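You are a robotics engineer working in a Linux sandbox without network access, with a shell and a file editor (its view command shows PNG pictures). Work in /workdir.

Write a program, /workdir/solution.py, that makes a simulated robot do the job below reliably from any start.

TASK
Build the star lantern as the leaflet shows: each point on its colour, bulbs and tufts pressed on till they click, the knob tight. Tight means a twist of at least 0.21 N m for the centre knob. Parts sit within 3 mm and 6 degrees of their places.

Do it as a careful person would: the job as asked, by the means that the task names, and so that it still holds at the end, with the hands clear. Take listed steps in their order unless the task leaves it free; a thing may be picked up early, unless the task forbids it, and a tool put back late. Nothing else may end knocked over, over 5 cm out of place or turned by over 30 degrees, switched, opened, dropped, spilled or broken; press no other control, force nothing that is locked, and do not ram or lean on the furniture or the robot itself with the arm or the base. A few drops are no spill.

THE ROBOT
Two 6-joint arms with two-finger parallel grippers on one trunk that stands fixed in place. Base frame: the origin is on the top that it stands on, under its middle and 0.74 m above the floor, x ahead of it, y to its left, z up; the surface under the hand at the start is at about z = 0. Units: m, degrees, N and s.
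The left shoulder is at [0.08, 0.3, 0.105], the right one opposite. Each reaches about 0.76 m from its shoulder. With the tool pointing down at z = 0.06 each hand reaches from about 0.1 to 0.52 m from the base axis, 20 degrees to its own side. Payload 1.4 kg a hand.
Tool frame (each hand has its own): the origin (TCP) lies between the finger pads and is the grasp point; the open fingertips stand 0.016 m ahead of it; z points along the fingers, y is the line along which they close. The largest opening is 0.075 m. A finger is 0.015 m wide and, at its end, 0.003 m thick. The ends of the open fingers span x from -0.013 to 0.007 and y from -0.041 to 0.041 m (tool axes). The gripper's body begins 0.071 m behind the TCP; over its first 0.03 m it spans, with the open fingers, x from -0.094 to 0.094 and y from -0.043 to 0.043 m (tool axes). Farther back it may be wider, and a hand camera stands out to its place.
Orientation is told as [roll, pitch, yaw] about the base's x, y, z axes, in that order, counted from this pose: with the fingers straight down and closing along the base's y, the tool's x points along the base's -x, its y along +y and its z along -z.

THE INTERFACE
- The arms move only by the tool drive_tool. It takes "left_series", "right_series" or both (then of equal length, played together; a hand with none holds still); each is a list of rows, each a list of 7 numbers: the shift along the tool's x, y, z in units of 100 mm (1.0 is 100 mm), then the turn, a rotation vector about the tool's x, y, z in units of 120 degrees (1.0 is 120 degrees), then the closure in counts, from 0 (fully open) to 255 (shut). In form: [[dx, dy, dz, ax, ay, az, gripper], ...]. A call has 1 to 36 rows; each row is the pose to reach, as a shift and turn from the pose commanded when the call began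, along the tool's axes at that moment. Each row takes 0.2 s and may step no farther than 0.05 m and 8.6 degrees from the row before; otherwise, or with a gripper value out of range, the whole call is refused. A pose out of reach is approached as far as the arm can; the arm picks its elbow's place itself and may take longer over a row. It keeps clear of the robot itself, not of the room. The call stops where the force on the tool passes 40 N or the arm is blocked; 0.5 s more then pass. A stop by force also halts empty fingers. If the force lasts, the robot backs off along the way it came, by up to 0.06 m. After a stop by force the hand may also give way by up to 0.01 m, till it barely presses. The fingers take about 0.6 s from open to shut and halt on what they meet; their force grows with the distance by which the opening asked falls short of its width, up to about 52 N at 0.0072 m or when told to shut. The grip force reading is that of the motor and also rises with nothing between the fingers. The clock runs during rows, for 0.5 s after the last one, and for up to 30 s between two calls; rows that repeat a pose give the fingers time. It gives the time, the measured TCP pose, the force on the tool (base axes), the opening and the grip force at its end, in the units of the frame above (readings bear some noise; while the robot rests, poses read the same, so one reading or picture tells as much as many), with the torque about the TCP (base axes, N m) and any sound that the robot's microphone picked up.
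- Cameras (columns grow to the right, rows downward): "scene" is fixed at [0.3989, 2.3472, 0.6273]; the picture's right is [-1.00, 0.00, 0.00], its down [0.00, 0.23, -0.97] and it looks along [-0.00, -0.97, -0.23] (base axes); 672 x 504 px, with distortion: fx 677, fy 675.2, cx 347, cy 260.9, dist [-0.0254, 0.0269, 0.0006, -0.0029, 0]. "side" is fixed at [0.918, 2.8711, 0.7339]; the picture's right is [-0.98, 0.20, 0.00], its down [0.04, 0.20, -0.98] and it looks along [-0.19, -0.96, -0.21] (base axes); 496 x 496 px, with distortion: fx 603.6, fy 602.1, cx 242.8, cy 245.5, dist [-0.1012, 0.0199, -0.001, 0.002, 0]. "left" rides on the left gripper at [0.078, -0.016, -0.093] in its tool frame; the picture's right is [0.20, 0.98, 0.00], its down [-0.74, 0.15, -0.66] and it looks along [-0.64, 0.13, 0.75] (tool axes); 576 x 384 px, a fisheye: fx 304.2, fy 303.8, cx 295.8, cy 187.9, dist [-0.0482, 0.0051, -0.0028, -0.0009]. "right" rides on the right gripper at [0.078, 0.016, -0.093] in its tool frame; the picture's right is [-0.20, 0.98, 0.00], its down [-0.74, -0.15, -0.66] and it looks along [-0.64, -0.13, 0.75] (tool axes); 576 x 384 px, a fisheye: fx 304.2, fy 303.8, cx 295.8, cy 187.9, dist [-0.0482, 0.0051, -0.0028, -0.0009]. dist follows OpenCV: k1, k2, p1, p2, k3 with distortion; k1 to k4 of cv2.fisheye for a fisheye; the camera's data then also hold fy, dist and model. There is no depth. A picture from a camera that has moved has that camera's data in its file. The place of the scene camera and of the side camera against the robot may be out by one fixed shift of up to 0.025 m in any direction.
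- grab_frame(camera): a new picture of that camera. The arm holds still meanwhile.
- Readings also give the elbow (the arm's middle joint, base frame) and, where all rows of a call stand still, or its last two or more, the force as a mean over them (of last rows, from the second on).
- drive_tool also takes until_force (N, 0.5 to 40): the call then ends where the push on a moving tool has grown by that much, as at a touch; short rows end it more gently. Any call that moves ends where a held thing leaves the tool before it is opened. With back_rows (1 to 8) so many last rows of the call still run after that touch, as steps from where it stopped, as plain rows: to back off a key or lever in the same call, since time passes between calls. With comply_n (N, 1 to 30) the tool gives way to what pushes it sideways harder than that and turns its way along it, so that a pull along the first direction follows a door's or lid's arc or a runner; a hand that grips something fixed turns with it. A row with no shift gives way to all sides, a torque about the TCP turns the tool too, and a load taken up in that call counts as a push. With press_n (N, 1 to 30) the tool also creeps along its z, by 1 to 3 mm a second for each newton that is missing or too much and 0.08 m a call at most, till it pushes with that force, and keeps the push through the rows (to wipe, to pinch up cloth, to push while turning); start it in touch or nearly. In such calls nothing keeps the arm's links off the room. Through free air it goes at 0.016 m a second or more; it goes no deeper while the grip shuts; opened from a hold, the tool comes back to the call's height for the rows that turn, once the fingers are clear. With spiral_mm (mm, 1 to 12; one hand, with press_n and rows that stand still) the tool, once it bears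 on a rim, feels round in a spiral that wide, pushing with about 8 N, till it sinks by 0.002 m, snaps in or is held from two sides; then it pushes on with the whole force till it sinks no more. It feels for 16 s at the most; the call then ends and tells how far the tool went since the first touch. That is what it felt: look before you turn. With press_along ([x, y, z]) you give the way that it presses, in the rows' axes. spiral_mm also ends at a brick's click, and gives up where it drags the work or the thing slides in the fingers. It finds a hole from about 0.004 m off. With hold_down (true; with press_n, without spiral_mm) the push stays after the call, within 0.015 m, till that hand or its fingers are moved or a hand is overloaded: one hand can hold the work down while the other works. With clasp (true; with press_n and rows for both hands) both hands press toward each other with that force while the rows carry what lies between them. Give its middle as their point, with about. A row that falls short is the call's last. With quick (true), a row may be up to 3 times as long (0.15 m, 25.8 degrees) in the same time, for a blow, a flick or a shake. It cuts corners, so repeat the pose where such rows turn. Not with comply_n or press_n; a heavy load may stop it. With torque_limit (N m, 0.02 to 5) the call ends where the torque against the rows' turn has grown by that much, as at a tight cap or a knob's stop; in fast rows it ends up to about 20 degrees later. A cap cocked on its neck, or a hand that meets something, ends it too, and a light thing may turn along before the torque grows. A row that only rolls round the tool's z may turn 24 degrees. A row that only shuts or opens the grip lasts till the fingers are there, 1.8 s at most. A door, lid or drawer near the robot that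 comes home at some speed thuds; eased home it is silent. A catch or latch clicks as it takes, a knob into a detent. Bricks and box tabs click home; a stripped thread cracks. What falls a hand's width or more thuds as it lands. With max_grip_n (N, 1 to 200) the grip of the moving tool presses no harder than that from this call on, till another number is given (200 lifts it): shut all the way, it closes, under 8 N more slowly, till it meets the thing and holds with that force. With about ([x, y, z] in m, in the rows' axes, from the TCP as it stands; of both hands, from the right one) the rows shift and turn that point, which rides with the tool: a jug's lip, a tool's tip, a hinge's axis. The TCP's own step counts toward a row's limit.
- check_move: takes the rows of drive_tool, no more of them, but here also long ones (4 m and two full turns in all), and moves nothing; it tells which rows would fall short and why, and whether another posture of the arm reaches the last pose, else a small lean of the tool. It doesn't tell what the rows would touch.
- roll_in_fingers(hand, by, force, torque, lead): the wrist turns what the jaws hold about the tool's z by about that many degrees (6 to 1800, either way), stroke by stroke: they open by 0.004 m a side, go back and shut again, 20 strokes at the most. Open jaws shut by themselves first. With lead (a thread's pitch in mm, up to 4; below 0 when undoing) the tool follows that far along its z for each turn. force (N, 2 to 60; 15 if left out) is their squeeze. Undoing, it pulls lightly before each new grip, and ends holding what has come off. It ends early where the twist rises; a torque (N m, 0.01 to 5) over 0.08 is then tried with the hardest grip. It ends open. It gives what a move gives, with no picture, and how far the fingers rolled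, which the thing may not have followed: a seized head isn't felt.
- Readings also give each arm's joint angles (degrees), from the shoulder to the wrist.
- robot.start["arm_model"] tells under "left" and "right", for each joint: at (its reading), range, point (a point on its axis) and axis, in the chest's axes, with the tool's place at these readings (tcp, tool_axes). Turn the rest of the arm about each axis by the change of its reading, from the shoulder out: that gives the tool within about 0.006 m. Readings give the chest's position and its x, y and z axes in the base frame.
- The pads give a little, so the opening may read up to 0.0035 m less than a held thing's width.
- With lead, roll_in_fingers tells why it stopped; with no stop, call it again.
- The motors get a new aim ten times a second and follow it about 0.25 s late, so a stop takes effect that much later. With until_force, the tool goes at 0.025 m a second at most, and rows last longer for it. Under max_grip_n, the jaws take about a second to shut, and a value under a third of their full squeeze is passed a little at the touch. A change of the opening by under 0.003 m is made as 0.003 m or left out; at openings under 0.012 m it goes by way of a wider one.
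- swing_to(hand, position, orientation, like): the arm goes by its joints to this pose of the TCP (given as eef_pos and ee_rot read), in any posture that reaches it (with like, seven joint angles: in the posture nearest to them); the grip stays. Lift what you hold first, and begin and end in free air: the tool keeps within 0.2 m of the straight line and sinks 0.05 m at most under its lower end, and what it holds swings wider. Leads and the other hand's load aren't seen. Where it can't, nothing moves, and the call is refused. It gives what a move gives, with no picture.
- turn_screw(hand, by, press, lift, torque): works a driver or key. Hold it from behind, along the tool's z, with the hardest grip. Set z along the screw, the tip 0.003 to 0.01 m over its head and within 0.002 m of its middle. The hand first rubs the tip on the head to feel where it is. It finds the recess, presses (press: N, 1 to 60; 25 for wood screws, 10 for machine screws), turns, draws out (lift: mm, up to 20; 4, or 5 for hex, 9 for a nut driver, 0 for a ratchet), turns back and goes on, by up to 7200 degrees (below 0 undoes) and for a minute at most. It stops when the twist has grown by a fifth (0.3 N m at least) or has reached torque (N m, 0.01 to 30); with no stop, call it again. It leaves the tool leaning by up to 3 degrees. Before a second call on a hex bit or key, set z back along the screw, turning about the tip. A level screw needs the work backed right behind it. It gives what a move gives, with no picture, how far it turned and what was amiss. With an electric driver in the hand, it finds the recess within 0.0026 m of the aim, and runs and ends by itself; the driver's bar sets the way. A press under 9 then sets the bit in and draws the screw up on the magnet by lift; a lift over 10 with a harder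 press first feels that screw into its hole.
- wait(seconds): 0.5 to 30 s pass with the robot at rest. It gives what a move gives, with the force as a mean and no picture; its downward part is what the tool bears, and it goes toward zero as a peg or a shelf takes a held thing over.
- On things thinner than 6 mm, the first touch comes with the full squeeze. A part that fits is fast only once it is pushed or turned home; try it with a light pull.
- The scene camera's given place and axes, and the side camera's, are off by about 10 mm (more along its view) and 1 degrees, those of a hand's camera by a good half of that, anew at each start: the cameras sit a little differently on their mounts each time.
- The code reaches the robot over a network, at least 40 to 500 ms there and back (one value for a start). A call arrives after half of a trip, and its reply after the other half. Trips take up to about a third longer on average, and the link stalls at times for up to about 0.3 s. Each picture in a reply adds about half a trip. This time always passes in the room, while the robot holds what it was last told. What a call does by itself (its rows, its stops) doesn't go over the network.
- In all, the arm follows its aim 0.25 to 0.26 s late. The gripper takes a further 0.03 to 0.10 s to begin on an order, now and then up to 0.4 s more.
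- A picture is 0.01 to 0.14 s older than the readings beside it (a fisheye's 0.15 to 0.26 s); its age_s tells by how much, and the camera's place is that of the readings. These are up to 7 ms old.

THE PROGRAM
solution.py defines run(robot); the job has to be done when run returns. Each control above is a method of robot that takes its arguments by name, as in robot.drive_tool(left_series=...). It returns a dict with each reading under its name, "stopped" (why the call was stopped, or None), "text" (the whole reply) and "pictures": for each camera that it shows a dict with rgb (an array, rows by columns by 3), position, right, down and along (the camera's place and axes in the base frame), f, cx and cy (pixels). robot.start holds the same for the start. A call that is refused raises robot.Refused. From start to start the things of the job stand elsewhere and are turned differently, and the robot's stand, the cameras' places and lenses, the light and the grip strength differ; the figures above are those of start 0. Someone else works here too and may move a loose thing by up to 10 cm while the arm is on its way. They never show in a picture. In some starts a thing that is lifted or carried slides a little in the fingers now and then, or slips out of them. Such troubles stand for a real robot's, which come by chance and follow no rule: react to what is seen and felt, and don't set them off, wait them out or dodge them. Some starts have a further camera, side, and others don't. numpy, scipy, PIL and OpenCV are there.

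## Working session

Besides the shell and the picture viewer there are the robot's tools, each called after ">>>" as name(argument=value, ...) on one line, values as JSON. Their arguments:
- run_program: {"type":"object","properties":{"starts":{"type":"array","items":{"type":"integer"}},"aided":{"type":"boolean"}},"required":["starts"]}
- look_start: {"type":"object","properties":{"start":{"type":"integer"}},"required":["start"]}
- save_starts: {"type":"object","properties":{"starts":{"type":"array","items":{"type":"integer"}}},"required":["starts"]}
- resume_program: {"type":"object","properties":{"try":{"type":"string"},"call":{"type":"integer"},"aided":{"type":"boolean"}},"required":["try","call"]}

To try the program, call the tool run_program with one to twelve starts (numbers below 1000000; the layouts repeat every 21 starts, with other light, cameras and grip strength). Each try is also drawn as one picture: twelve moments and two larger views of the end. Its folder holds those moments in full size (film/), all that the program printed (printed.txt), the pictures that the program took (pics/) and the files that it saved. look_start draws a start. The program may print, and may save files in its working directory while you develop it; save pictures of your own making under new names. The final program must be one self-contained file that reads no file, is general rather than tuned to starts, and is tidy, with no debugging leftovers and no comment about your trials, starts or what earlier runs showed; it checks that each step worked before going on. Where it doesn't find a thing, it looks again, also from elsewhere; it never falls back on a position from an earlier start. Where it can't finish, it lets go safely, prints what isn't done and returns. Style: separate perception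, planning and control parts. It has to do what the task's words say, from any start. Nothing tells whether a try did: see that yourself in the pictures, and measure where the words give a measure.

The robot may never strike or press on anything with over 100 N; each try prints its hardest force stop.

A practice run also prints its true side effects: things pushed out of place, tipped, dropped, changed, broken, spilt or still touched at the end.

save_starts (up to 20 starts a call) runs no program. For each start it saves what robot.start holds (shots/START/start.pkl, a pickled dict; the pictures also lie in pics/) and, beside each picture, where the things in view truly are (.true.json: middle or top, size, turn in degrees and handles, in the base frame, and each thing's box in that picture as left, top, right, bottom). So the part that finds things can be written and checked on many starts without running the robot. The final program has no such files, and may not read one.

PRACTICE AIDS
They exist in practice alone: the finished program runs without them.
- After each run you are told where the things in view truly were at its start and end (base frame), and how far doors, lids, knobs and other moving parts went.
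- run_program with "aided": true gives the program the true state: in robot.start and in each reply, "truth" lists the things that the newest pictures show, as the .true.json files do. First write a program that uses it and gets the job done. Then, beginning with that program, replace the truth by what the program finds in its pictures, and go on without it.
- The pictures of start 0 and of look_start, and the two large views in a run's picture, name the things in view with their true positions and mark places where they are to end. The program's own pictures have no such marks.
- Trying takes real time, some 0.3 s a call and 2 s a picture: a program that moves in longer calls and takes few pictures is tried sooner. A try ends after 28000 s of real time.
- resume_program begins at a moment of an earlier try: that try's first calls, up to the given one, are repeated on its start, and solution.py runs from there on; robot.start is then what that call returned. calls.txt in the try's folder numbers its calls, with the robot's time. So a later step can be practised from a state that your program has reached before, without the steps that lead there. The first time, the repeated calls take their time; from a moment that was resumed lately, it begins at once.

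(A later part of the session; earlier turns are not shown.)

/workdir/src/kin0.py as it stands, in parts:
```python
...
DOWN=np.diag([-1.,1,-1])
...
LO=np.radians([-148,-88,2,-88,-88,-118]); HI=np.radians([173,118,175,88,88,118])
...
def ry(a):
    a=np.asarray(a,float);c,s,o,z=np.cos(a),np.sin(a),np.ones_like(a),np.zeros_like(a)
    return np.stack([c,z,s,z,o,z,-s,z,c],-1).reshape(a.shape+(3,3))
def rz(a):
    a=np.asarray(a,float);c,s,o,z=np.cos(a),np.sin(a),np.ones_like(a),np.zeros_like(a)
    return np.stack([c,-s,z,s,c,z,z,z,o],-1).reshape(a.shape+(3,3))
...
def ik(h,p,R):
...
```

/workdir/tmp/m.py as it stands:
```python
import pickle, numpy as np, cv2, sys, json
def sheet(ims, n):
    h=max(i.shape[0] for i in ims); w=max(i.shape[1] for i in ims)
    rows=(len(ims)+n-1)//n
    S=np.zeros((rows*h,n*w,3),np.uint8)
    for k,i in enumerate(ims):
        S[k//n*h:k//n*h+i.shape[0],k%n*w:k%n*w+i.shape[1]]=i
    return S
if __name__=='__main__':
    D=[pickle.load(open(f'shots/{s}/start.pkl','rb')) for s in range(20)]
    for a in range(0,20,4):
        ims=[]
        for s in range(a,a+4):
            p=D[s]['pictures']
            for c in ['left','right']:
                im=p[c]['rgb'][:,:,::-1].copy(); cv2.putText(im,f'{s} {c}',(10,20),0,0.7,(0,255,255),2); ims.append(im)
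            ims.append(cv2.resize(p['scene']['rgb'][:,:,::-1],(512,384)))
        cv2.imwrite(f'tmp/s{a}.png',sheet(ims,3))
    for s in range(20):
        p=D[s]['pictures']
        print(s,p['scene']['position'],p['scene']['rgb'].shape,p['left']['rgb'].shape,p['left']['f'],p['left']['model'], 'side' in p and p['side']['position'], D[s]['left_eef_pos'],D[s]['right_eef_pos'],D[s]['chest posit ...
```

View /workdir/tmp/a.png

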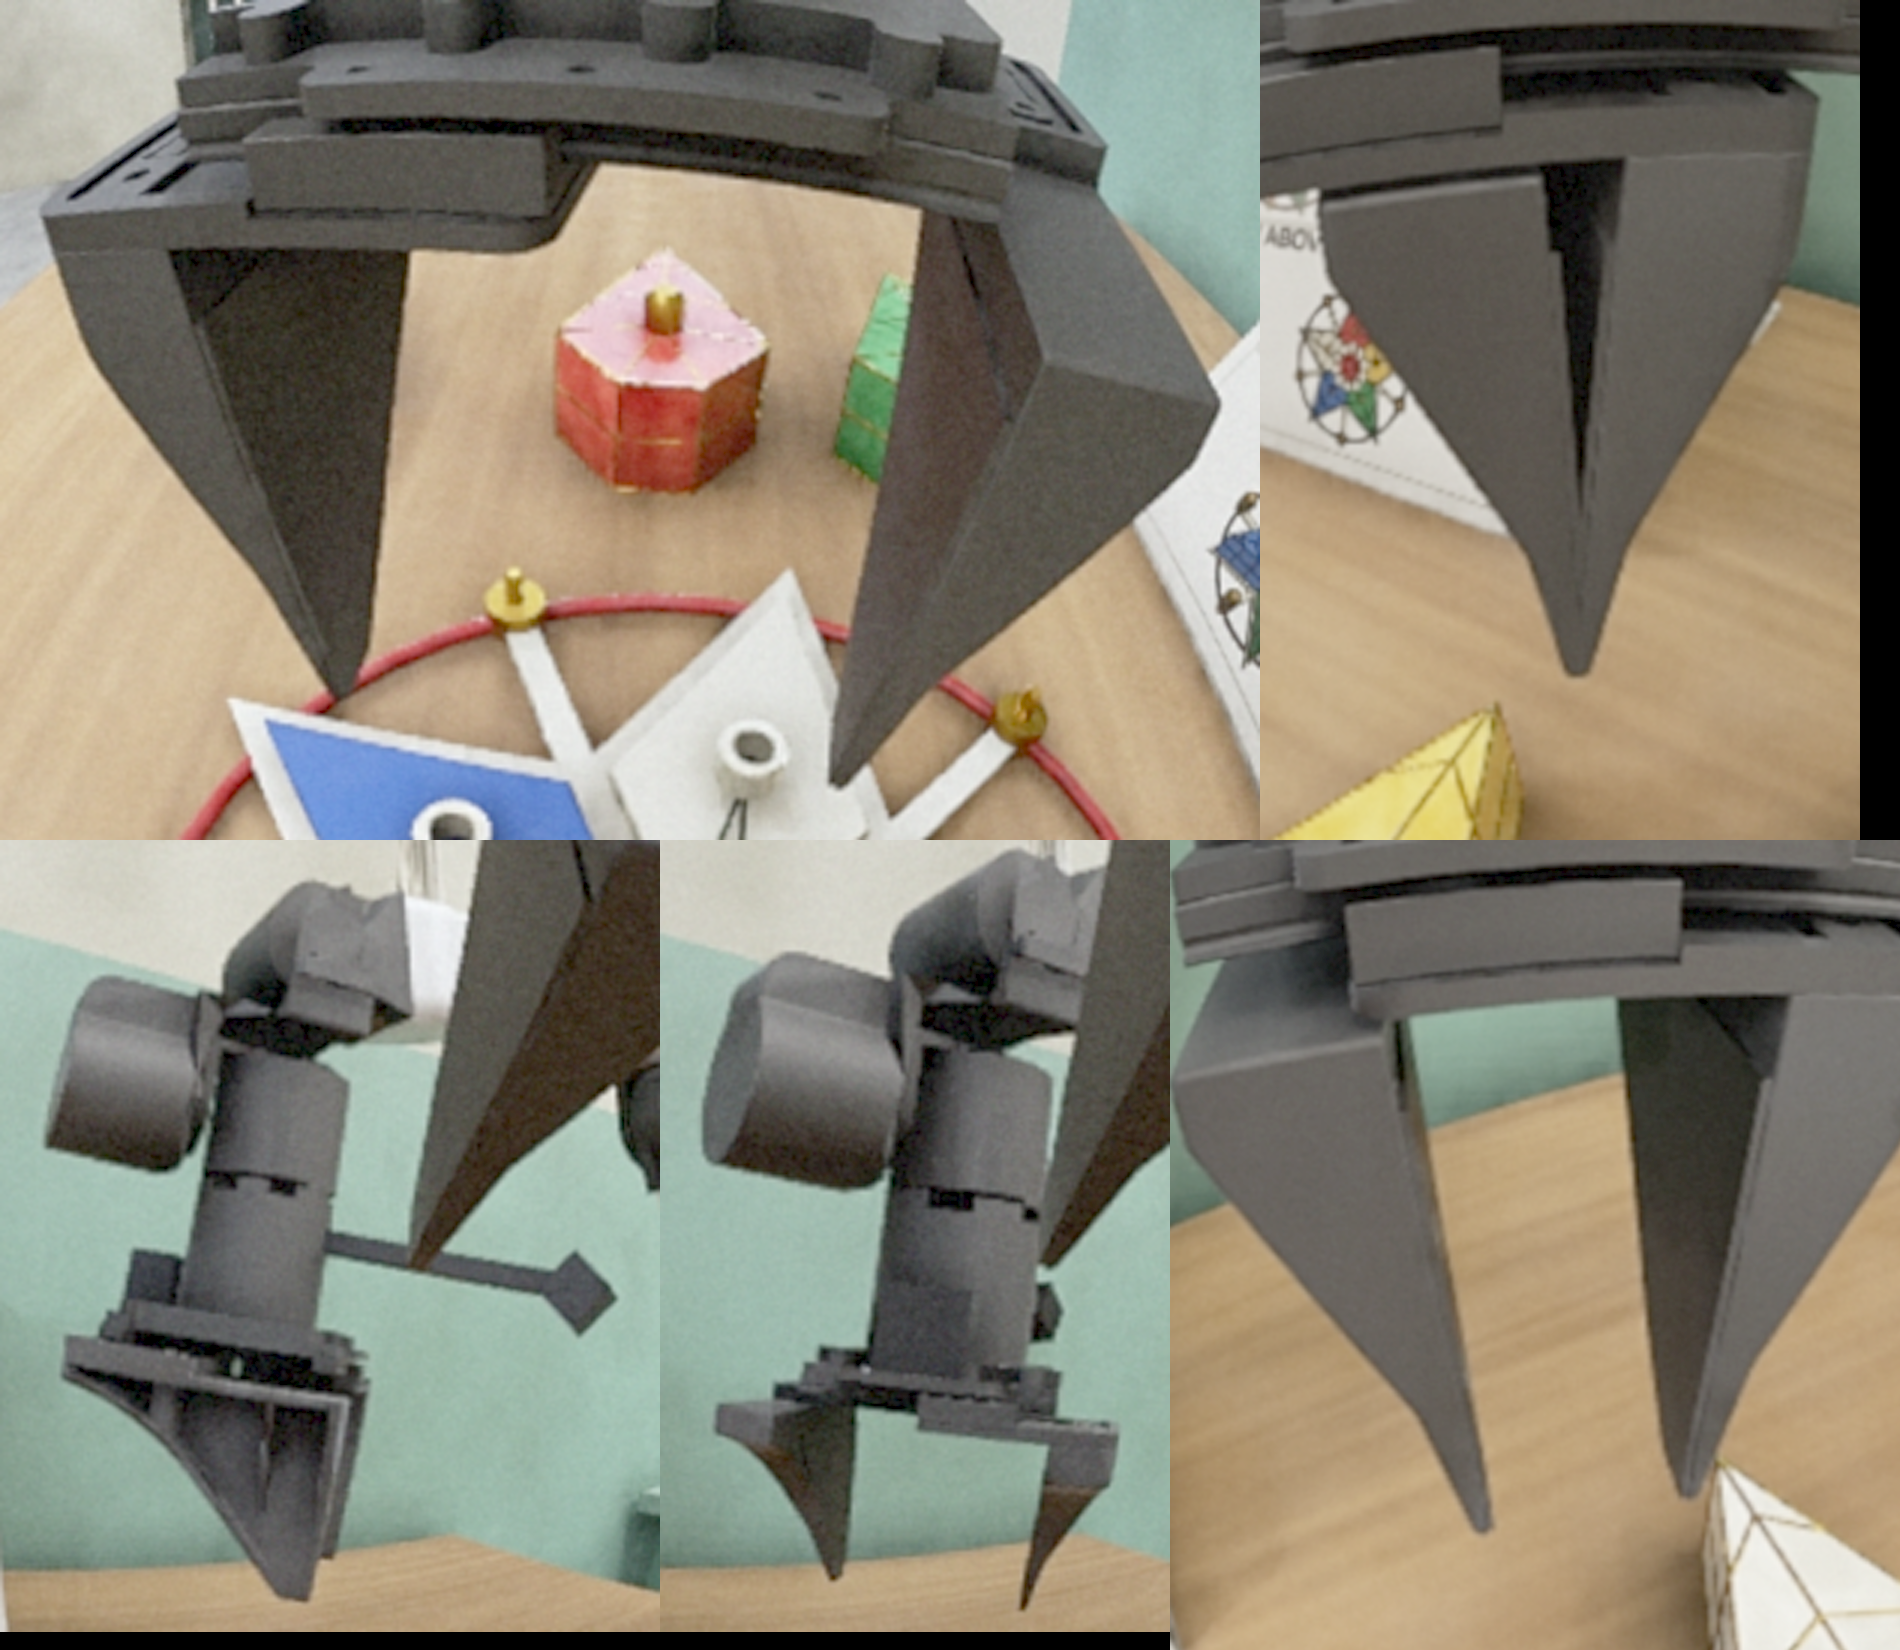

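```bash
cd /workdir; python3 - <<'E'
import sys; sys.path.insert(0,'src')
from dev0 import *
h='right'
rs=np.arange(.1,.8,.005); az=np.radians(np.arange(-180,180,5))
for z in [.03,.06,.1]:
  print('z',z)
  for t in [-60,-50,-40,-30,-20,-10,0,10,20,30,40,50,60,70]:
    R=rz(az)@ry(-np.radians(t))@DOWN
    p=np.stack([.06+rs,-.3+0*rs,z+0*rs],-1)
    q,ok=ik(h,p[:,None],R[None].repeat(len(rs),0))
    ok&=np.all((q>LO+.05)&(q<HI-.05),-1)&(q[...,2]>np.radians(25))
    i=np.where(ok.any(1))[0]
    print(' t',t,'r %.3f-%.3f'%(rs[i[0]],rs[i[-1]]),'az at max',np.degrees(az[ok[i[-1]]]).round(0)[-1], 'n az at .25/.35/.45/.5/.55:',[int(ok[np.argmin(abs(rs-x))].sum()*5) for x in(.25,.35,.45,.5,.55)])
E
```

```text
z 0.03
 t -60 r 0.100-0.600 az at max 115.0 n az at .25/.35/.45/.5/.55: [140, 90, 60, 50, 30]
 t -50 r 0.100-0.610 az at max 120.0 n az at .25/.35/.45/.5/.55: [170, 110, 70, 50, 30]
 t -40 r 0.100-0.595 az at max 120.0 n az at .25/.35/.45/.5/.55: [200, 130, 80, 60, 30]
 t -30 r 0.100-0.580 az at max 120.0 n az at .25/.35/.45/.5/.55: [275, 150, 90, 70, 30]
 t -20 r 0.100-0.565 az at max 120.0 n az at .25/.35/.45/.5/.55: [265, 200, 100, 60, 20]
 t -10 r 0.100-0.545 az at max 120.0 n az at .25/.35/.45/.5/.55: [265, 255, 120, 60, 0]
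 t 0 r 0.100-0.515 az at max 115.0 n az at .25/.35/.45/.5/.55: [245, 245, 245, 50, 0]
 t 10 r 0.100-0.500 az at max 85.0 n az at .25/.35/.45/.5/.55: [235, 235, 235, 175, 0]
 t 20 r 0.100-0.545 az at max 15.0 n az at .25/.35/.45/.5/.55: [225, 225, 225, 175, 0]
 t 30 r 0.100-0.590 az at max 10.0 n az at .25/.35/.45/.5/.55: [205, 215, 205, 175, 115]
 t 40 r 0.100-0.635 az at max 5.0 n az at .25/.35/.45/.5/.55: [185, 195, 195, 165, 135]
 t 50 r 0.100-0.675 az at max 5.0 n az at .25/.35/.45/.5/.55: [165, 185, 185, 165, 145]
 t 60 r 0.120-0.710 az at max 10.0 n az at .25/.35/.45/.5/.55: [130, 165, 175, 165, 145]
 t 70 r 0.145-0.740 az at max 5.0 n az at .25/.35/.45/.5/.55: [70, 155, 165, 155, 145]
z 0.06
 t -60 r 0.100-0.595 az at max 115.0 n az at .25/.35/.45/.5/.55: [120, 90, 50, 40, 30]
 t -50 r 0.100-0.605 az at max 120.0 n az at .25/.35/.45/.5/.55: [150, 100, 70, 50, 30]
 t -40 r 0.100-0.590 az at max 120.0 n az at .25/.35/.45/.5/.55: [170, 120, 80, 60, 30]
 t -30 r 0.100-0.570 az at max 120.0 n az at .25/.35/.45/.5/.55: [210, 140, 80, 60, 20]
 t -20 r 0.100-0.555 az at max 120.0 n az at .25/.35/.45/.5/.55: [265, 160, 90, 50, 10]
 t -10 r 0.100-0.530 az at max 120.0 n az at .25/.35/.45/.5/.55: [265, 255, 90, 40, 0]
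 t 0 r 0.100-0.495 az at max 115.0 n az at .25/.35/.45/.5/.55: [245, 245, 150, 0, 0]
 t 10 r 0.100-0.490 az at max 50.0 n az at .25/.35/.45/.5/.55: [235, 235, 235, 0, 0]
 t 20 r 0.100-0.535 az at max 10.0 n az at .25/.35/.45/.5/.55: [225, 225, 205, 145, 0]
 t 30 r 0.100-0.580 az at max 5.0 n az at .25/.35/.45/.5/.55: [205, 215, 185, 155, 95]
 t 40 r 0.100-0.625 az at max 5.0 n az at .25/.35/.45/.5/.55: [185, 195, 185, 165, 125]
 t 50 r 0.105-0.665 az at max 10.0 n az at .25/.35/.45/.5/.55: [165, 185, 175, 165, 135]
 t 60 r 0.125-0.705 az at max 5.0 n az at .25/.35/.45/.5/.55: [145, 165, 165, 155, 145]
 t 70 r 0.145-0.735 az at max 10.0 n az at .25/.35/.45/.5/.55: [90, 155, 155, 155, 145]
z 0.1
 t -60 r 0.100-0.585 az at max 115.0 n az at .25/.35/.45/.5/.55: [100, 80, 50, 40, 30]
 t -50 r 0.105-0.595 az at max 120.0 n az at .25/.35/.45/.5/.55: [120, 90, 60, 40, 30]
 t -40 r 0.105-0.575 az at max 120.0 n az at .25/.35/.45/.5/.55: [140, 100, 60, 50, 20]
 t -30 r 0.100-0.560 az at max 120.0 n az at .25/.35/.45/.5/.55: [150, 110, 70, 50, 10]
 t -20 r 0.100-0.535 az at max 120.0 n az at .25/.35/.45/.5/.55: [200, 120, 70, 30, 0]
 t -10 r 0.100-0.505 az at max 120.0 n az at .25/.35/.45/.5/.55: [265, 170, 60, 10, 0]
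 t 0 r 0.100-0.465 az at max 120.0 n az at .25/.35/.45/.5/.55: [245, 245, 50, 0, 0]
 t 10 r 0.100-0.465 az at max 35.0 n az at .25/.35/.45/.5/.55: [235, 235, 155, 0, 0]
 t 20 r 0.100-0.515 az at max 15.0 n az at .25/.35/.45/.5/.55: [225, 225, 165, 105, 0]
 t 30 r 0.100-0.560 az at max 15.0 n az at .25/.35/.45/.5/.55: [205, 205, 165, 135, 65]
 t 40 r 0.100-0.610 az at max 5.0 n az at .25/.35/.45/.5/.55: [185, 185, 165, 145, 115]
 t 50 r 0.105-0.655 az at max 5.0 n az at .25/.35/.45/.5/.55: [165, 175, 165, 155, 125]
 t 60 r 0.125-0.695 az at max 5.0 n az at .25/.35/.45/.5/.55: [145, 165, 155, 155, 135]
 t 70 r 0.145-0.730 az at max 0.0 n az at .25/.35/.45/.5/.55: [135, 155, 155, 155, 145]
```

```bash
cd /workdir; ls; cat src/kin0.py; cat src/dev0.py; cat src/vis0.py
```

```text
pics
runs
shots
solution.py
src
start0
tmp
import numpy as np, cv2
from scipy.spatial.transform import Rotation as Rot
np.set_printoptions(precision=4,suppress=True,linewidth=170)
DOWN=np.diag([-1.,1,-1])
SIGN={'left':np.array([-1,1,1,1,-1,-1.]),'right':np.ones(6)}
BASE={'left':np.array([.06,.3,.105]),'right':np.array([.06,-.3,.105])}
LO=np.radians([-148,-88,2,-88,-88,-118]); HI=np.radians([173,118,175,88,88,118])
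def rx(a):
    a=np.asarray(a,float);c,s,o,z=np.cos(a),np.sin(a),np.ones_like(a),np.zeros_like(a)
    return np.stack([o,z,z,z,c,-s,z,s,c],-1).reshape(a.shape+(3,3))
def ry(a):
    a=np.asarray(a,float);c,s,o,z=np.cos(a),np.sin(a),np.ones_like(a),np.zeros_like(a)
    return np.stack([c,z,s,z,o,z,-s,z,c],-1).reshape(a.shape+(3,3))
def rz(a):
    a=np.asarray(a,float);c,s,o,z=np.cos(a),np.sin(a),np.ones_like(a),np.zeros_like(a)
    return np.stack([c,-s,z,s,c,z,z,z,o],-1).reshape(a.shape+(3,3))
def chain(h,q):
    t=np.asarray(q)*SIGN[h]
    R1=rz(t[...,0]); R2=R1@ry(t[...,1]); R3=R2@ry(t[...,2]); R4=R3@ry(t[...,3]); R5=R4@rx(t[...,4]); R6=R5@rz(t[...,5])
    p2=BASE[h]+R1@[.02,0,0]; p3=p2+R2@[0,0,.264]; p4=p3+R3@[-.06,0,.245]; p5=p4+R4@[0,0,.074]; p=p5+R6@[.044,0,.1663]
    return (p2,p3,p4,p5,p),(R1,R2,R3,R4,R5,R6)
def fk(h,q):
    P,R=chain(h,q); return P[-1],R[-1]
def jac(h,q):
    P,R=chain(h,q)
    ax=np.array([[0,0,1.],R[0][:,1],R[0][:,1],R[0][:,1],R[3][:,0],R[4][:,2]])*SIGN[h][:,None]
    pt=np.array([BASE[h],P[0],P[1],P[2],P[3],P[3]])
    return np.vstack([np.cross(ax,P[4]-pt).T,ax.T])
def wrap(a): return (a+np.pi)%(2*np.pi)-np.pi
def ik(h,p,R):
    w=p-R@[.044,0,.1663]-BASE[h]
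    t1=np.arctan2(w[...,1],w[...,0]); M=rz(-t1)@R
    t5=-np.arcsin(np.clip(M[...,1,2],-1,1)); S=np.arctan2(M[...,0,2],M[...,2,2])%(2*np.pi); t6=np.arctan2(M[...,1,0],M[...,1,1])
    r=np.hypot(w[...,0],w[...,1])-.02-.074*np.sin(S); z=w[...,2]-.074*np.cos(S)
    a,b=.264,np.hypot(.06,.245); c=(r*r+z*z-a*a-b*b)/(2*a*b)
    e=np.arccos(np.clip(c,-1,1)); t2=np.arctan2(r,z)-np.arctan2(b*np.sin(e),a+b*np.cos(e)); t3=e+np.arctan2(.06,.245)
    q=np.stack([t1,t2,t3,wrap(S-t2-t3),t5,t6],-1)*SIGN[h]
    return q,(np.abs(c)<1)&np.all((q>=LO)&(q<=HI),-1)
def rpy(o): return Rot.from_euler('xyz',o,degrees=True).as_matrix()@DOWN
def to_rpy(R): return Rot.from_matrix(R@DOWN).as_euler('xyz',degrees=True)
def pose(r,h): return np.array(r[h+'_eef_pos']),rpy(r[h+'_ee_rot'])
def joints(r,h): return np.radians(np.array(r[h+'_joint angles'])[[0,1,3,4,5,6]]-[0,0,0,0,90,0])
def j7(q):
    d=np.degrees(q); return [d[0],d[1],0,d[2],d[3],d[4]+90,d[5]]
def rv(R): return Rot.from_matrix(R).as_rotvec()
def ex(v): return Rot.from_rotvec(v).as_matrix()
from kin0 import *
import pickle
class Dev:
    def __init__(s,robot):
        s.robot=robot; s.r=robot.start; s.cmd={h:pose(s.r,h) for h in SIGN}; s.grip={h:0 for h in SIGN}; s.log=[]; s.pics=[]
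    def q(s,h): return ik(h,*pose(s.r,h))[0]
    def qc(s,h): return ik(h,*s.cmd[h])[0]
    def rec(s,tag,r):
        s.r=r; s.log.append(dict(tag=tag,cmd={h:s.qc(h) for h in SIGN},r={k:v for k,v in r.items() if k!='pictures'}))
    def swing(s,h,p,R):
        r=s.robot.swing_to(hand=h,position=list(map(float,p)),orientation=list(map(float,to_rpy(R))))
        s.cmd[h]=(np.array(p),R); s.rec('swing',r); return r
    def rows(s,h,poses,grip=None,tag='',**kw):
        if grip is not None: s.grip[h]=grip
        for a in range(0,len(poses),36):
            p0,R0=s.cmd[h]; part=poses[a:a+36]
            rows=[list(map(float,np.r_[R0.T@(p-p0)*10,np.degrees(rv(R0.T@R))/120,s.grip[h]])) for p,R in part]
            r=s.robot.drive_tool(**{h+'_series':rows},**kw); s.cmd[h]=part[-1]; s.rec(tag,r)
            if r['stopped']: print('stopped',r['stopped']); break
        return r
    def moveq(s,h,q,n=None,hold=0,**kw):
        q0=s.qc(h); 
        if n is None:
            P,R=fk(h,q0+(q-q0)*np.linspace(0,1,21)[:,None])
            d=np.linalg.norm(np.diff(P,axis=0),axis=1).max()*20/.04; a=np.linalg.norm(rv(R[:-1].transpose(0,2,1)@R[1:]),axis=1).max()*20/np.radians(7.5)
            n=int(max(d,a))+1
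        P,R=fk(h,q0+(q-q0)*np.r_[np.linspace(0,1,n+1)[1:],[1]*hold][:,None])
        return s.rows(h,list(zip(P,R)),**kw)
    def move(s,h,p,R,**kw):
        q,ok=ik(h,np.array(p,float),R)
        if not ok: print('unreachable',p,np.degrees(q)); return None
        return s.moveq(h,q,**kw)
    def pic(s,h,tag=''):
        p=s.robot.grab_frame(camera=h)['pictures'][h]
        s.pics.append(dict(hand=h,tag=tag,pic=p,r={k:v for k,v in s.r.items() if k!='pictures'},cmd={k:s.qc(k) for k in SIGN})); return p
    def save(s): pickle.dump(dict(log=s.log,pics=s.pics),open('data.pkl','wb'))
def tilt(az,th,roll=0):
    return rz(np.radians(az))@ry(-np.radians(th))@rz(np.radians(roll))@DOWN
from kin0 import *
class Cam:
    def __init__(s,pic):
        s.p=np.array(pic['position'],float); R=np.array([pic['right'],pic['down'],pic['along']],float).T
        u,_,v=np.linalg.svd(R); s.R=u@v
        s.f=np.array([pic['f'],pic['fy']]); s.c=np.array([pic['cx'],pic['cy']]); s.k=np.array(pic['dist']); s.rgb=pic['rgb']
        s.img=cv2.GaussianBlur(pic['rgb'].astype(np.float32),(0,0),.7)
    def lens(s,Y):
        r=np.hypot(Y[...,0],Y[...,1])+1e-12; t=np.arctan2(r,Y[...,2]); t2=t*t; k=s.k
        return Y[...,:2]*(t*(1+t2*(k[0]+t2*(k[1]+t2*(k[2]+t2*k[3]))))/r)[...,None]*s.f+s.c
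    def proj(s,X,p=None,R=None):
        return s.lens((X-(s.p if p is None else p))@(s.R if R is None else R))
    def rays(s,uv):
        m=(np.asarray(uv,float)-s.c)/s.f; d=np.hypot(m[...,0],m[...,1])+1e-12; t=d.copy(); k=s.k
        for _ in range(12):
            t2=t*t; t=d/(1+t2*(k[0]+t2*(k[1]+t2*(k[2]+t2*k[3]))))
        return np.concatenate([m*(np.sin(t)/d)[...,None],np.cos(t)[...,None]],-1)
    def onplane(s,uv,z):
        d=s.rays(uv)@s.R.T; return s.p+d*((z-s.p[2])/d[...,2])[...,None]
    def sample(s,uv,img=None):
        sh=uv.shape[:-1]; m=uv.reshape(sh[0],-1,2).astype(np.float32)
        return cv2.remap(s.img if img is None else img,m,None,cv2.INTER_LINEAR,borderMode=cv2.BORDER_REPLICATE).reshape(sh+(-1,))
def seg(a,b,n,lo=.08):
    a,b=np.asarray(a,float),np.asarray(b,float); t=np.linspace(lo,1-lo,n)[:,None]
    return a+(b-a)*t,np.tile((b-a)/np.linalg.norm(b-a),(n,1))
def circ(c,r,z,n,a0=0,a1=2*np.pi):
    a=a0+(a1-a0)*(np.arange(n)+.5)/n
    return np.c_[c[0]+r*np.cos(a),c[1]+r*np.sin(a),np.full(n,z)],np.c_[-np.sin(a),np.cos(a),np.zeros(n)]
def hull(poly,z0,z1):
    poly=np.asarray(poly,float); e=np.roll(poly,-1,0)-poly; n=np.c_[e[:,1],-e[:,0]]; n/=np.linalg.norm(n,axis=1)[:,None]
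    return np.vstack([np.c_[n,np.zeros(len(n)),(n*poly).sum(1)],[0,0,1,z1],[0,0,-1,-z0]])
def disc(c,r,n=12): a=np.arange(n)*2*np.pi/n; return np.c_[c[0]+r*np.cos(a),c[1]+r*np.sin(a)]
def hidden(X,eye,hulls,eps=3e-4):
    out=np.zeros(len(X),bool); D=eye-X
    for H in hulls:
        a=H[:,3]-eps-X@H[:,:3].T; b=D@H[:,:3].T
        with np.errstate(divide='ignore',invalid='ignore'): t=a/b
        lo=np.where(b<0,t,0).max(1).clip(0); hi=np.where(b>0,t,1).min(1).clip(None,1)
        out|=lo<hi
    return out
def gripmask(cam):
    g=cv2.GaussianBlur(cam.rgb,(0,0),1.2).astype(int); mx=g.max(2); mn=g.min(2)
    m=((mx<100)&(mx-mn<22)).astype(np.uint8); m=cv2.morphologyEx(m,cv2.MORPH_OPEN,np.ones((5,5),np.uint8))
    n,l,st,_=cv2.connectedComponentsWithStats(m); m=np.isin(l,[i for i in range(1,n) if st[i,4]>600]).astype(np.uint8)
    return cv2.dilate(m,np.ones((7,7),np.uint8))
def search(cam,uv,nrm,L,mask=None):
    o=np.arange(-L-1,L+1.01,.5); pts=uv[:,None]+nrm[:,None]*o[:,None]; tg=np.c_[-nrm[:,1],nrm[:,0]][:,None]
    v=(cam.sample(pts)+cam.sample(pts+tg)+cam.sample(pts-tg))/3
    g=np.linalg.norm(v[:,2:]-v[:,:-2],axis=2); o=o[1:-1]
    pk=(g[:,1:-1]>=g[:,:-2])&(g[:,1:-1]>g[:,2:]); sc=g[:,1:-1]*pk*np.exp(-.5*(o[1:-1]/(L*.7))**2)
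    i=sc.argmax(1)+1; r=np.arange(len(i)); a,b,c=g[r,i-1],g[r,i],g[r,i+1]
    d=o[i]+.25*(a-c)/(a-2*b+c-1e-9); st=b*pk[r,i-1]
    ok=(uv[:,0]>3)&(uv[:,0]<572)&(uv[:,1]>3)&(uv[:,1]<380)&(st>5)
    if mask is not None: ok&=cam.sample((uv+nrm*d[:,None])[:,None],mask)[:,0,0]==0
    return d,st,ok
def normals(f,X,T):
    uv=f(X); t=f(X+T*1e-4)-uv; t/=np.linalg.norm(t,axis=1)[:,None]+1e-12
    return uv,np.c_[t[:,1],-t[:,0]]
def draw(cam,uv,s=3,col=(255,0,255),im=None):
    if im is None: im=cv2.resize(cam.rgb[:,:,::-1],None,fx=s,fy=s,interpolation=cv2.INTER_CUBIC)
    for u in uv:
        if np.all(np.abs(u)<2000): cv2.circle(im,(int((u[0]+.5)*s*16-8),int((u[1]+.5)*s*16-8)),16,col,-1,cv2.LINE_AA,4)
    return im
```

```bash
cd /workdir; cat solution.py; ls tmp runs; cat tmp/fitframe.py; cat tmp/sh.py; cat tmp/lay.py
```

```text
import sys; sys.path.insert(0,'/workdir/src')
from dev0 import *
def run(robot):
    d=Dev(robot)
    d.swing('left',[.36,.14,.25],tilt(-80,62))
    d.swing('right',[.36,-.1,.13],tilt(0,0))
    for az,th,g in [(0,0,0),(0,0,255),(45,0,255),(90,0,255),(90,0,0),(135,0,0),(-60,0,0)]:
        d.grip['right']=g
        d.move('right',[.36,-.1+(-.04 if az<0 else 0),.13],tilt(az,th),hold=3); d.pic('left',f'grip {az} {g}'); d.pic('right',f'own {g}')
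    for g in [60,120,160,200,230]:
        d.rows('right',[d.cmd['right']]*3,grip=g); d.pic('right',f'own {g}'); print(g,d.r['right_opening'])
    d.grip['right']=0
    d.move('right',[.3,-.33,.15],tilt(0,0),hold=3)
    h='left'
    for p,az,th in [([.40,.2,.2],-20,20),([.46,.2,.16],-20,15),([.46,.16,.14],-20,10),([.5,.14,.13],-20,12),([.52,.24,.13],-10,15),([.45,.08,.13],-30,10),([.42,.2,.12],-10,0),([.44,.12,.12],-70,5),([.47,.12,.13],-100,10),([.46,.2,.12],40,5),([.47,.22,.13],80,10),([.36,.18,.09],-20,10),([.38,.18,.07],-20,25),
                    ([.3,.2,.13],-20,0),([.22,.2,.12],-20,0),([.22,.2,.07],-30,10),([.22,.1,.12],-50,0),([.26,.06,.08],-50,0),([.24,.1,.06],-50,25),([.33,0,.13],-50,5),([.55,.45,.13],20,20),([.58,.36,.13],10,30)]:
        if d.move(h,p,tilt(az,th),hold=2): d.pic(h,'view')
    h='right'
    d.move('left',[.4,.3,.15],tilt(0,10))
    for p,az,th in [([.24,-.24,.12],20,0),([.22,-.23,.07],20,0),([.19,-.25,.06],20,20),([.32,-.14,.13],30,0),([.30,-.16,.11],30,15),([.31,-.14,.12],100,0),([.31,-.16,.12],-40,0),([.2,-.1,.13],55,0),([.14,-.05,.13],75,0),([.2,-.12,.06],50,10)]:
        if d.move(h,p,tilt(az,th),hold=2): d.pic(h,'view')
    d.save()
runs:
003_start0
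004_start0
004_start3
005_start0

tmp:
a.png
b.png
ba.pkl
ba.py
ba0.py
ba1.txt
c.png
fitframe.py
lay.png
lay.py
m.py
s0.png
s12.png
s16.png
s4.png
s8.png
sh.py
import sys; sys.path[:0]=['/workdir/src','/workdir/tmp']
from vis0 import *
from sh import load,sheet
import pickle
P0=dict(R=157,rin=75,zb=4,pt=137,px=57,py=34,ix=26,iy=11,zp=8,sx=64,sro=8,sri=4.8,sz=18,rr=135,rt=2.8,rz=3,tr=135,tb=9,tz=12,pr=2.2,pz=22,hr=14,hz=16,cr=4,cz=78,sw=5,szp=4)
def model(p,eye):
    p={k:v/1000 for k,v in p.items()}; E=[];H=[]
    def add(x,tag): E.append((x[0],x[1],tag))
    def cyl(c,r,z0,z1,tag,n=16,m=3,bottom=True):
        add(circ(c,r,z1,n),tag+'top'); d=eye[:2]-c; a=np.arctan2(d[1],d[0]); b=np.arccos(min(r/np.hypot(*d),1))
        if bottom: add(circ(c,r,z0,n//2,a-b,a+b),tag+'bot')
        for s in(-1,1):
            u=c+r*np.array([np.cos(a+s*b),np.sin(a+s*b)]); add(seg([*u,z0],[*u,z1],m,.2),tag+'side')
        H.append(hull(disc(c,r),z0,z1))
    for k in range(5):
        Q=rz(k*2*np.pi/5)[:2,:2]
        pl=np.array([[p['pt'],0],[p['px'],p['py']],[p['ix'],p['iy']],[p['ix'],-p['iy']],[p['px'],-p['py']]])@Q.T
        H.append(hull(pl,p['zb'],p['zp']))
        for i,n in enumerate([16,8,5,8,16]):
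            for z in ('zp','zb'): add(seg([*pl[i],p[z]],[*pl[(i+1)%5],p[z]],n),'plate'+z+str(k))
        c,s=np.cos(np.pi/5),np.sin(np.pi/5)
        st=np.array([[0,0],[p['rin']*c,-p['rin']*s],[p['R'],0],[p['rin']*c,p['rin']*s]])@Q.T
        H.append(hull(st,0,p['zb']))
        for i in(1,2):
            for z in(p['zb'],0): add(seg([*st[i],z],[*st[i+1],z],14,.1),'star'+('t' if z else 'b'))
        sc=Q@[p['sx'],0]; cyl(sc,p['sro'],p['zp'],p['sz'],'sock'); add(circ(sc,p['sri'],p['sz'],12),'hole')
        Q=rz(k*2*np.pi/5+np.pi/5)[:2,:2]; tc=Q@[p['tr'],0]
        cyl(tc,p['tb'],0,p['tz'],'stud'); cyl(tc,p['pr'],p['tz'],p['pz'],'pin',6,3,False)
        sp=np.array([[.08,-p['sw']],[.124,-p['sw']],[.124,p['sw']],[.08,p['sw']]])@Q.T; H.append(hull(sp,0,p['szp']))
        for i in(0,2): add(seg([*sp[i],p['szp']],[*sp[i+1],p['szp']],7),'spoke')
        for sg in(-1,1):
            a=k*2*np.pi/5+sg*np.radians([7,30]); X,T=circ([0,0],p['rr'],p['rz'],10,*a); n=np.cross(T,eye-X); n/=np.linalg.norm(n,axis=1)[:,None]
            for s in(-1,1): add((X+s*n*p['rt'],T),'ring')
    cyl(np.zeros(2),p['hr'],p['zb'],p['hz'],'hub',20); cyl(np.zeros(2),p['cr'],p['hz'],p['cz'],'post',8,12,False)
    return np.vstack([e[0] for e in E]),np.vstack([e[1] for e in E]),np.concatenate([[e[2]]*len(e[0]) for e in E]),H
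def cents(cam):
    hsv=cv2.cvtColor(cv2.GaussianBlur(cam.rgb,(0,0),1),cv2.COLOR_RGB2HSV).astype(int); return hsv
FP=np.array([.4527,.1768,0]); FR=rz(np.radians(-39))
def fitpose(cam,p,pos,R,Ls,use=None):
    mask=gripmask(cam)
    for L in Ls:
        X,T,tag,H=model(p,pos); v=~hidden(X,pos,H)
        if use: v&=np.array([t.startswith(use) for t in tag])
        X,T=X[v],T[v]; uv,n=normals(lambda x:cam.proj(x,pos,R),X,T); d,st,ok=search(cam,uv,n,L,mask)
        J=np.stack([((cam.proj(X,pos+e[:3],ex(e[3:])@R)-uv)*n).sum(1)*1e5 for e in np.eye(6)*1e-5],1)
        dx=np.zeros(6)
        for _ in range(5):
            w=ok*np.minimum(st,30)/30/(1+((d-J@dx)/(L*.25))**2); dx=np.linalg.solve(J.T@(J*w[:,None])+np.diag([1e4]*3+[1e3]*3),J.T@(w*d))
        pos=pos+dx[:3]; R=ex(dx[3:])@R
    return pos,R,uv,ok,d
if __name__=='__main__':
    P=load('005_start0')['pics']; ims=[]
    for i in [21,24,26,28]:
        cam=Cam(P[i]['pic']); pos=FR.T@(cam.p-FP); R=FR.T@cam.R
        X,T,tag,H=model(P0,pos); v=~hidden(X,pos,H)
        ims.append(draw(cam,cam.proj(X[v],pos,R),1.6)[::-1,::-1])
    cv2.imwrite('/workdir/tmp/a.png',sheet(ims,2))
import pickle,sys,cv2,numpy as np
sys.path.insert(0,'/workdir/tmp')
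from m import sheet
def load(run): return pickle.load(open(f'/workdir/runs/{run}/data.pkl','rb'))
if __name__=='__main__':
    P=load(sys.argv[1])['pics']; idx=eval(sys.argv[2]); n=int(sys.argv[3]); sc=float(sys.argv[4]) if len(sys.argv)>4 else 1
    ims=[]
    for i in idx:
        if i>=len(P): break
        im=cv2.resize(P[i]['pic']['rgb'][::-1,::-1,::-1].copy(),None,fx=sc,fy=sc,interpolation=cv2.INTER_CUBIC)
        cv2.putText(im,f"{i} {P[i]['hand']} {P[i]['tag']}",(5,18),0,.55,(0,255,255),2); ims.append(im)
    cv2.imwrite('/workdir/tmp/a.png',sheet(ims,n)); print(len(P))
import json, numpy as np, cv2, sys
sys.path.insert(0,'tmp')
from m import sheet
def things(s):
    T={}
    for c in ['scene','side','left','right']:
        try: d=json.load(open(f'/workdir/shots/{s}/pics/000_{c}.true.json'))
        except: continue
        for t in d['things']: T[(t['name'],tuple(t['centre']))]=t
    return list(T.values())
if __name__=='__main__':
  ims=[]
  for s in range(21):
    im=np.full((330,380,3),120,np.uint8)
    def P(x,y): return (int(190+50-y*330),int(300-x*330))
    for sy in(.3,-.3):
        cv2.circle(im,P(0.06,sy),10,(0,0,0),-1); cv2.circle(im,P(0.08,sy),int(.55*330),(90,90,90),1)
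    cv2.circle(im,P(0,0),8,(0,0,0),-1)
    for t in things(s):
        x,y,_=t['centre'];n=t['name']
        col={'red':(0,0,255),'yel':(0,255,255),'gre':(0,200,0),'blu':(255,0,0),'whi':(255,255,255),'sta':(200,200,200),'lan':(200,255,255),'tin':(0,160,220),'cen':(200,0,255)}.get(n[:3],(0,0,0))
        r=int(t['size'][0]/2*330)
        if 'point' in n: r=int(0.035*330)
        cv2.circle(im,P(x,y),r,col,1 if n=='star frame' else -1)
        a=np.radians(t['yaw'])
        if 'star' in n: cv2.line(im,P(x,y),P(x+.07*np.cos(a),y+.07*np.sin(a)),col,2)
    cv2.putText(im,str(s),(5,20),0,.7,(0,0,0),2); cv2.rectangle(im,(0,0),(379,329),(0,0,0))
    ims.append(im)
    print(s,[(t['name'][:3],t['centre'][:2],t['yaw']) for t in things(s) if 'star' in t['name'] or 'cen' in t['name']])
  cv2.imwrite('tmp/lay.png',sheet(ims,5))
```

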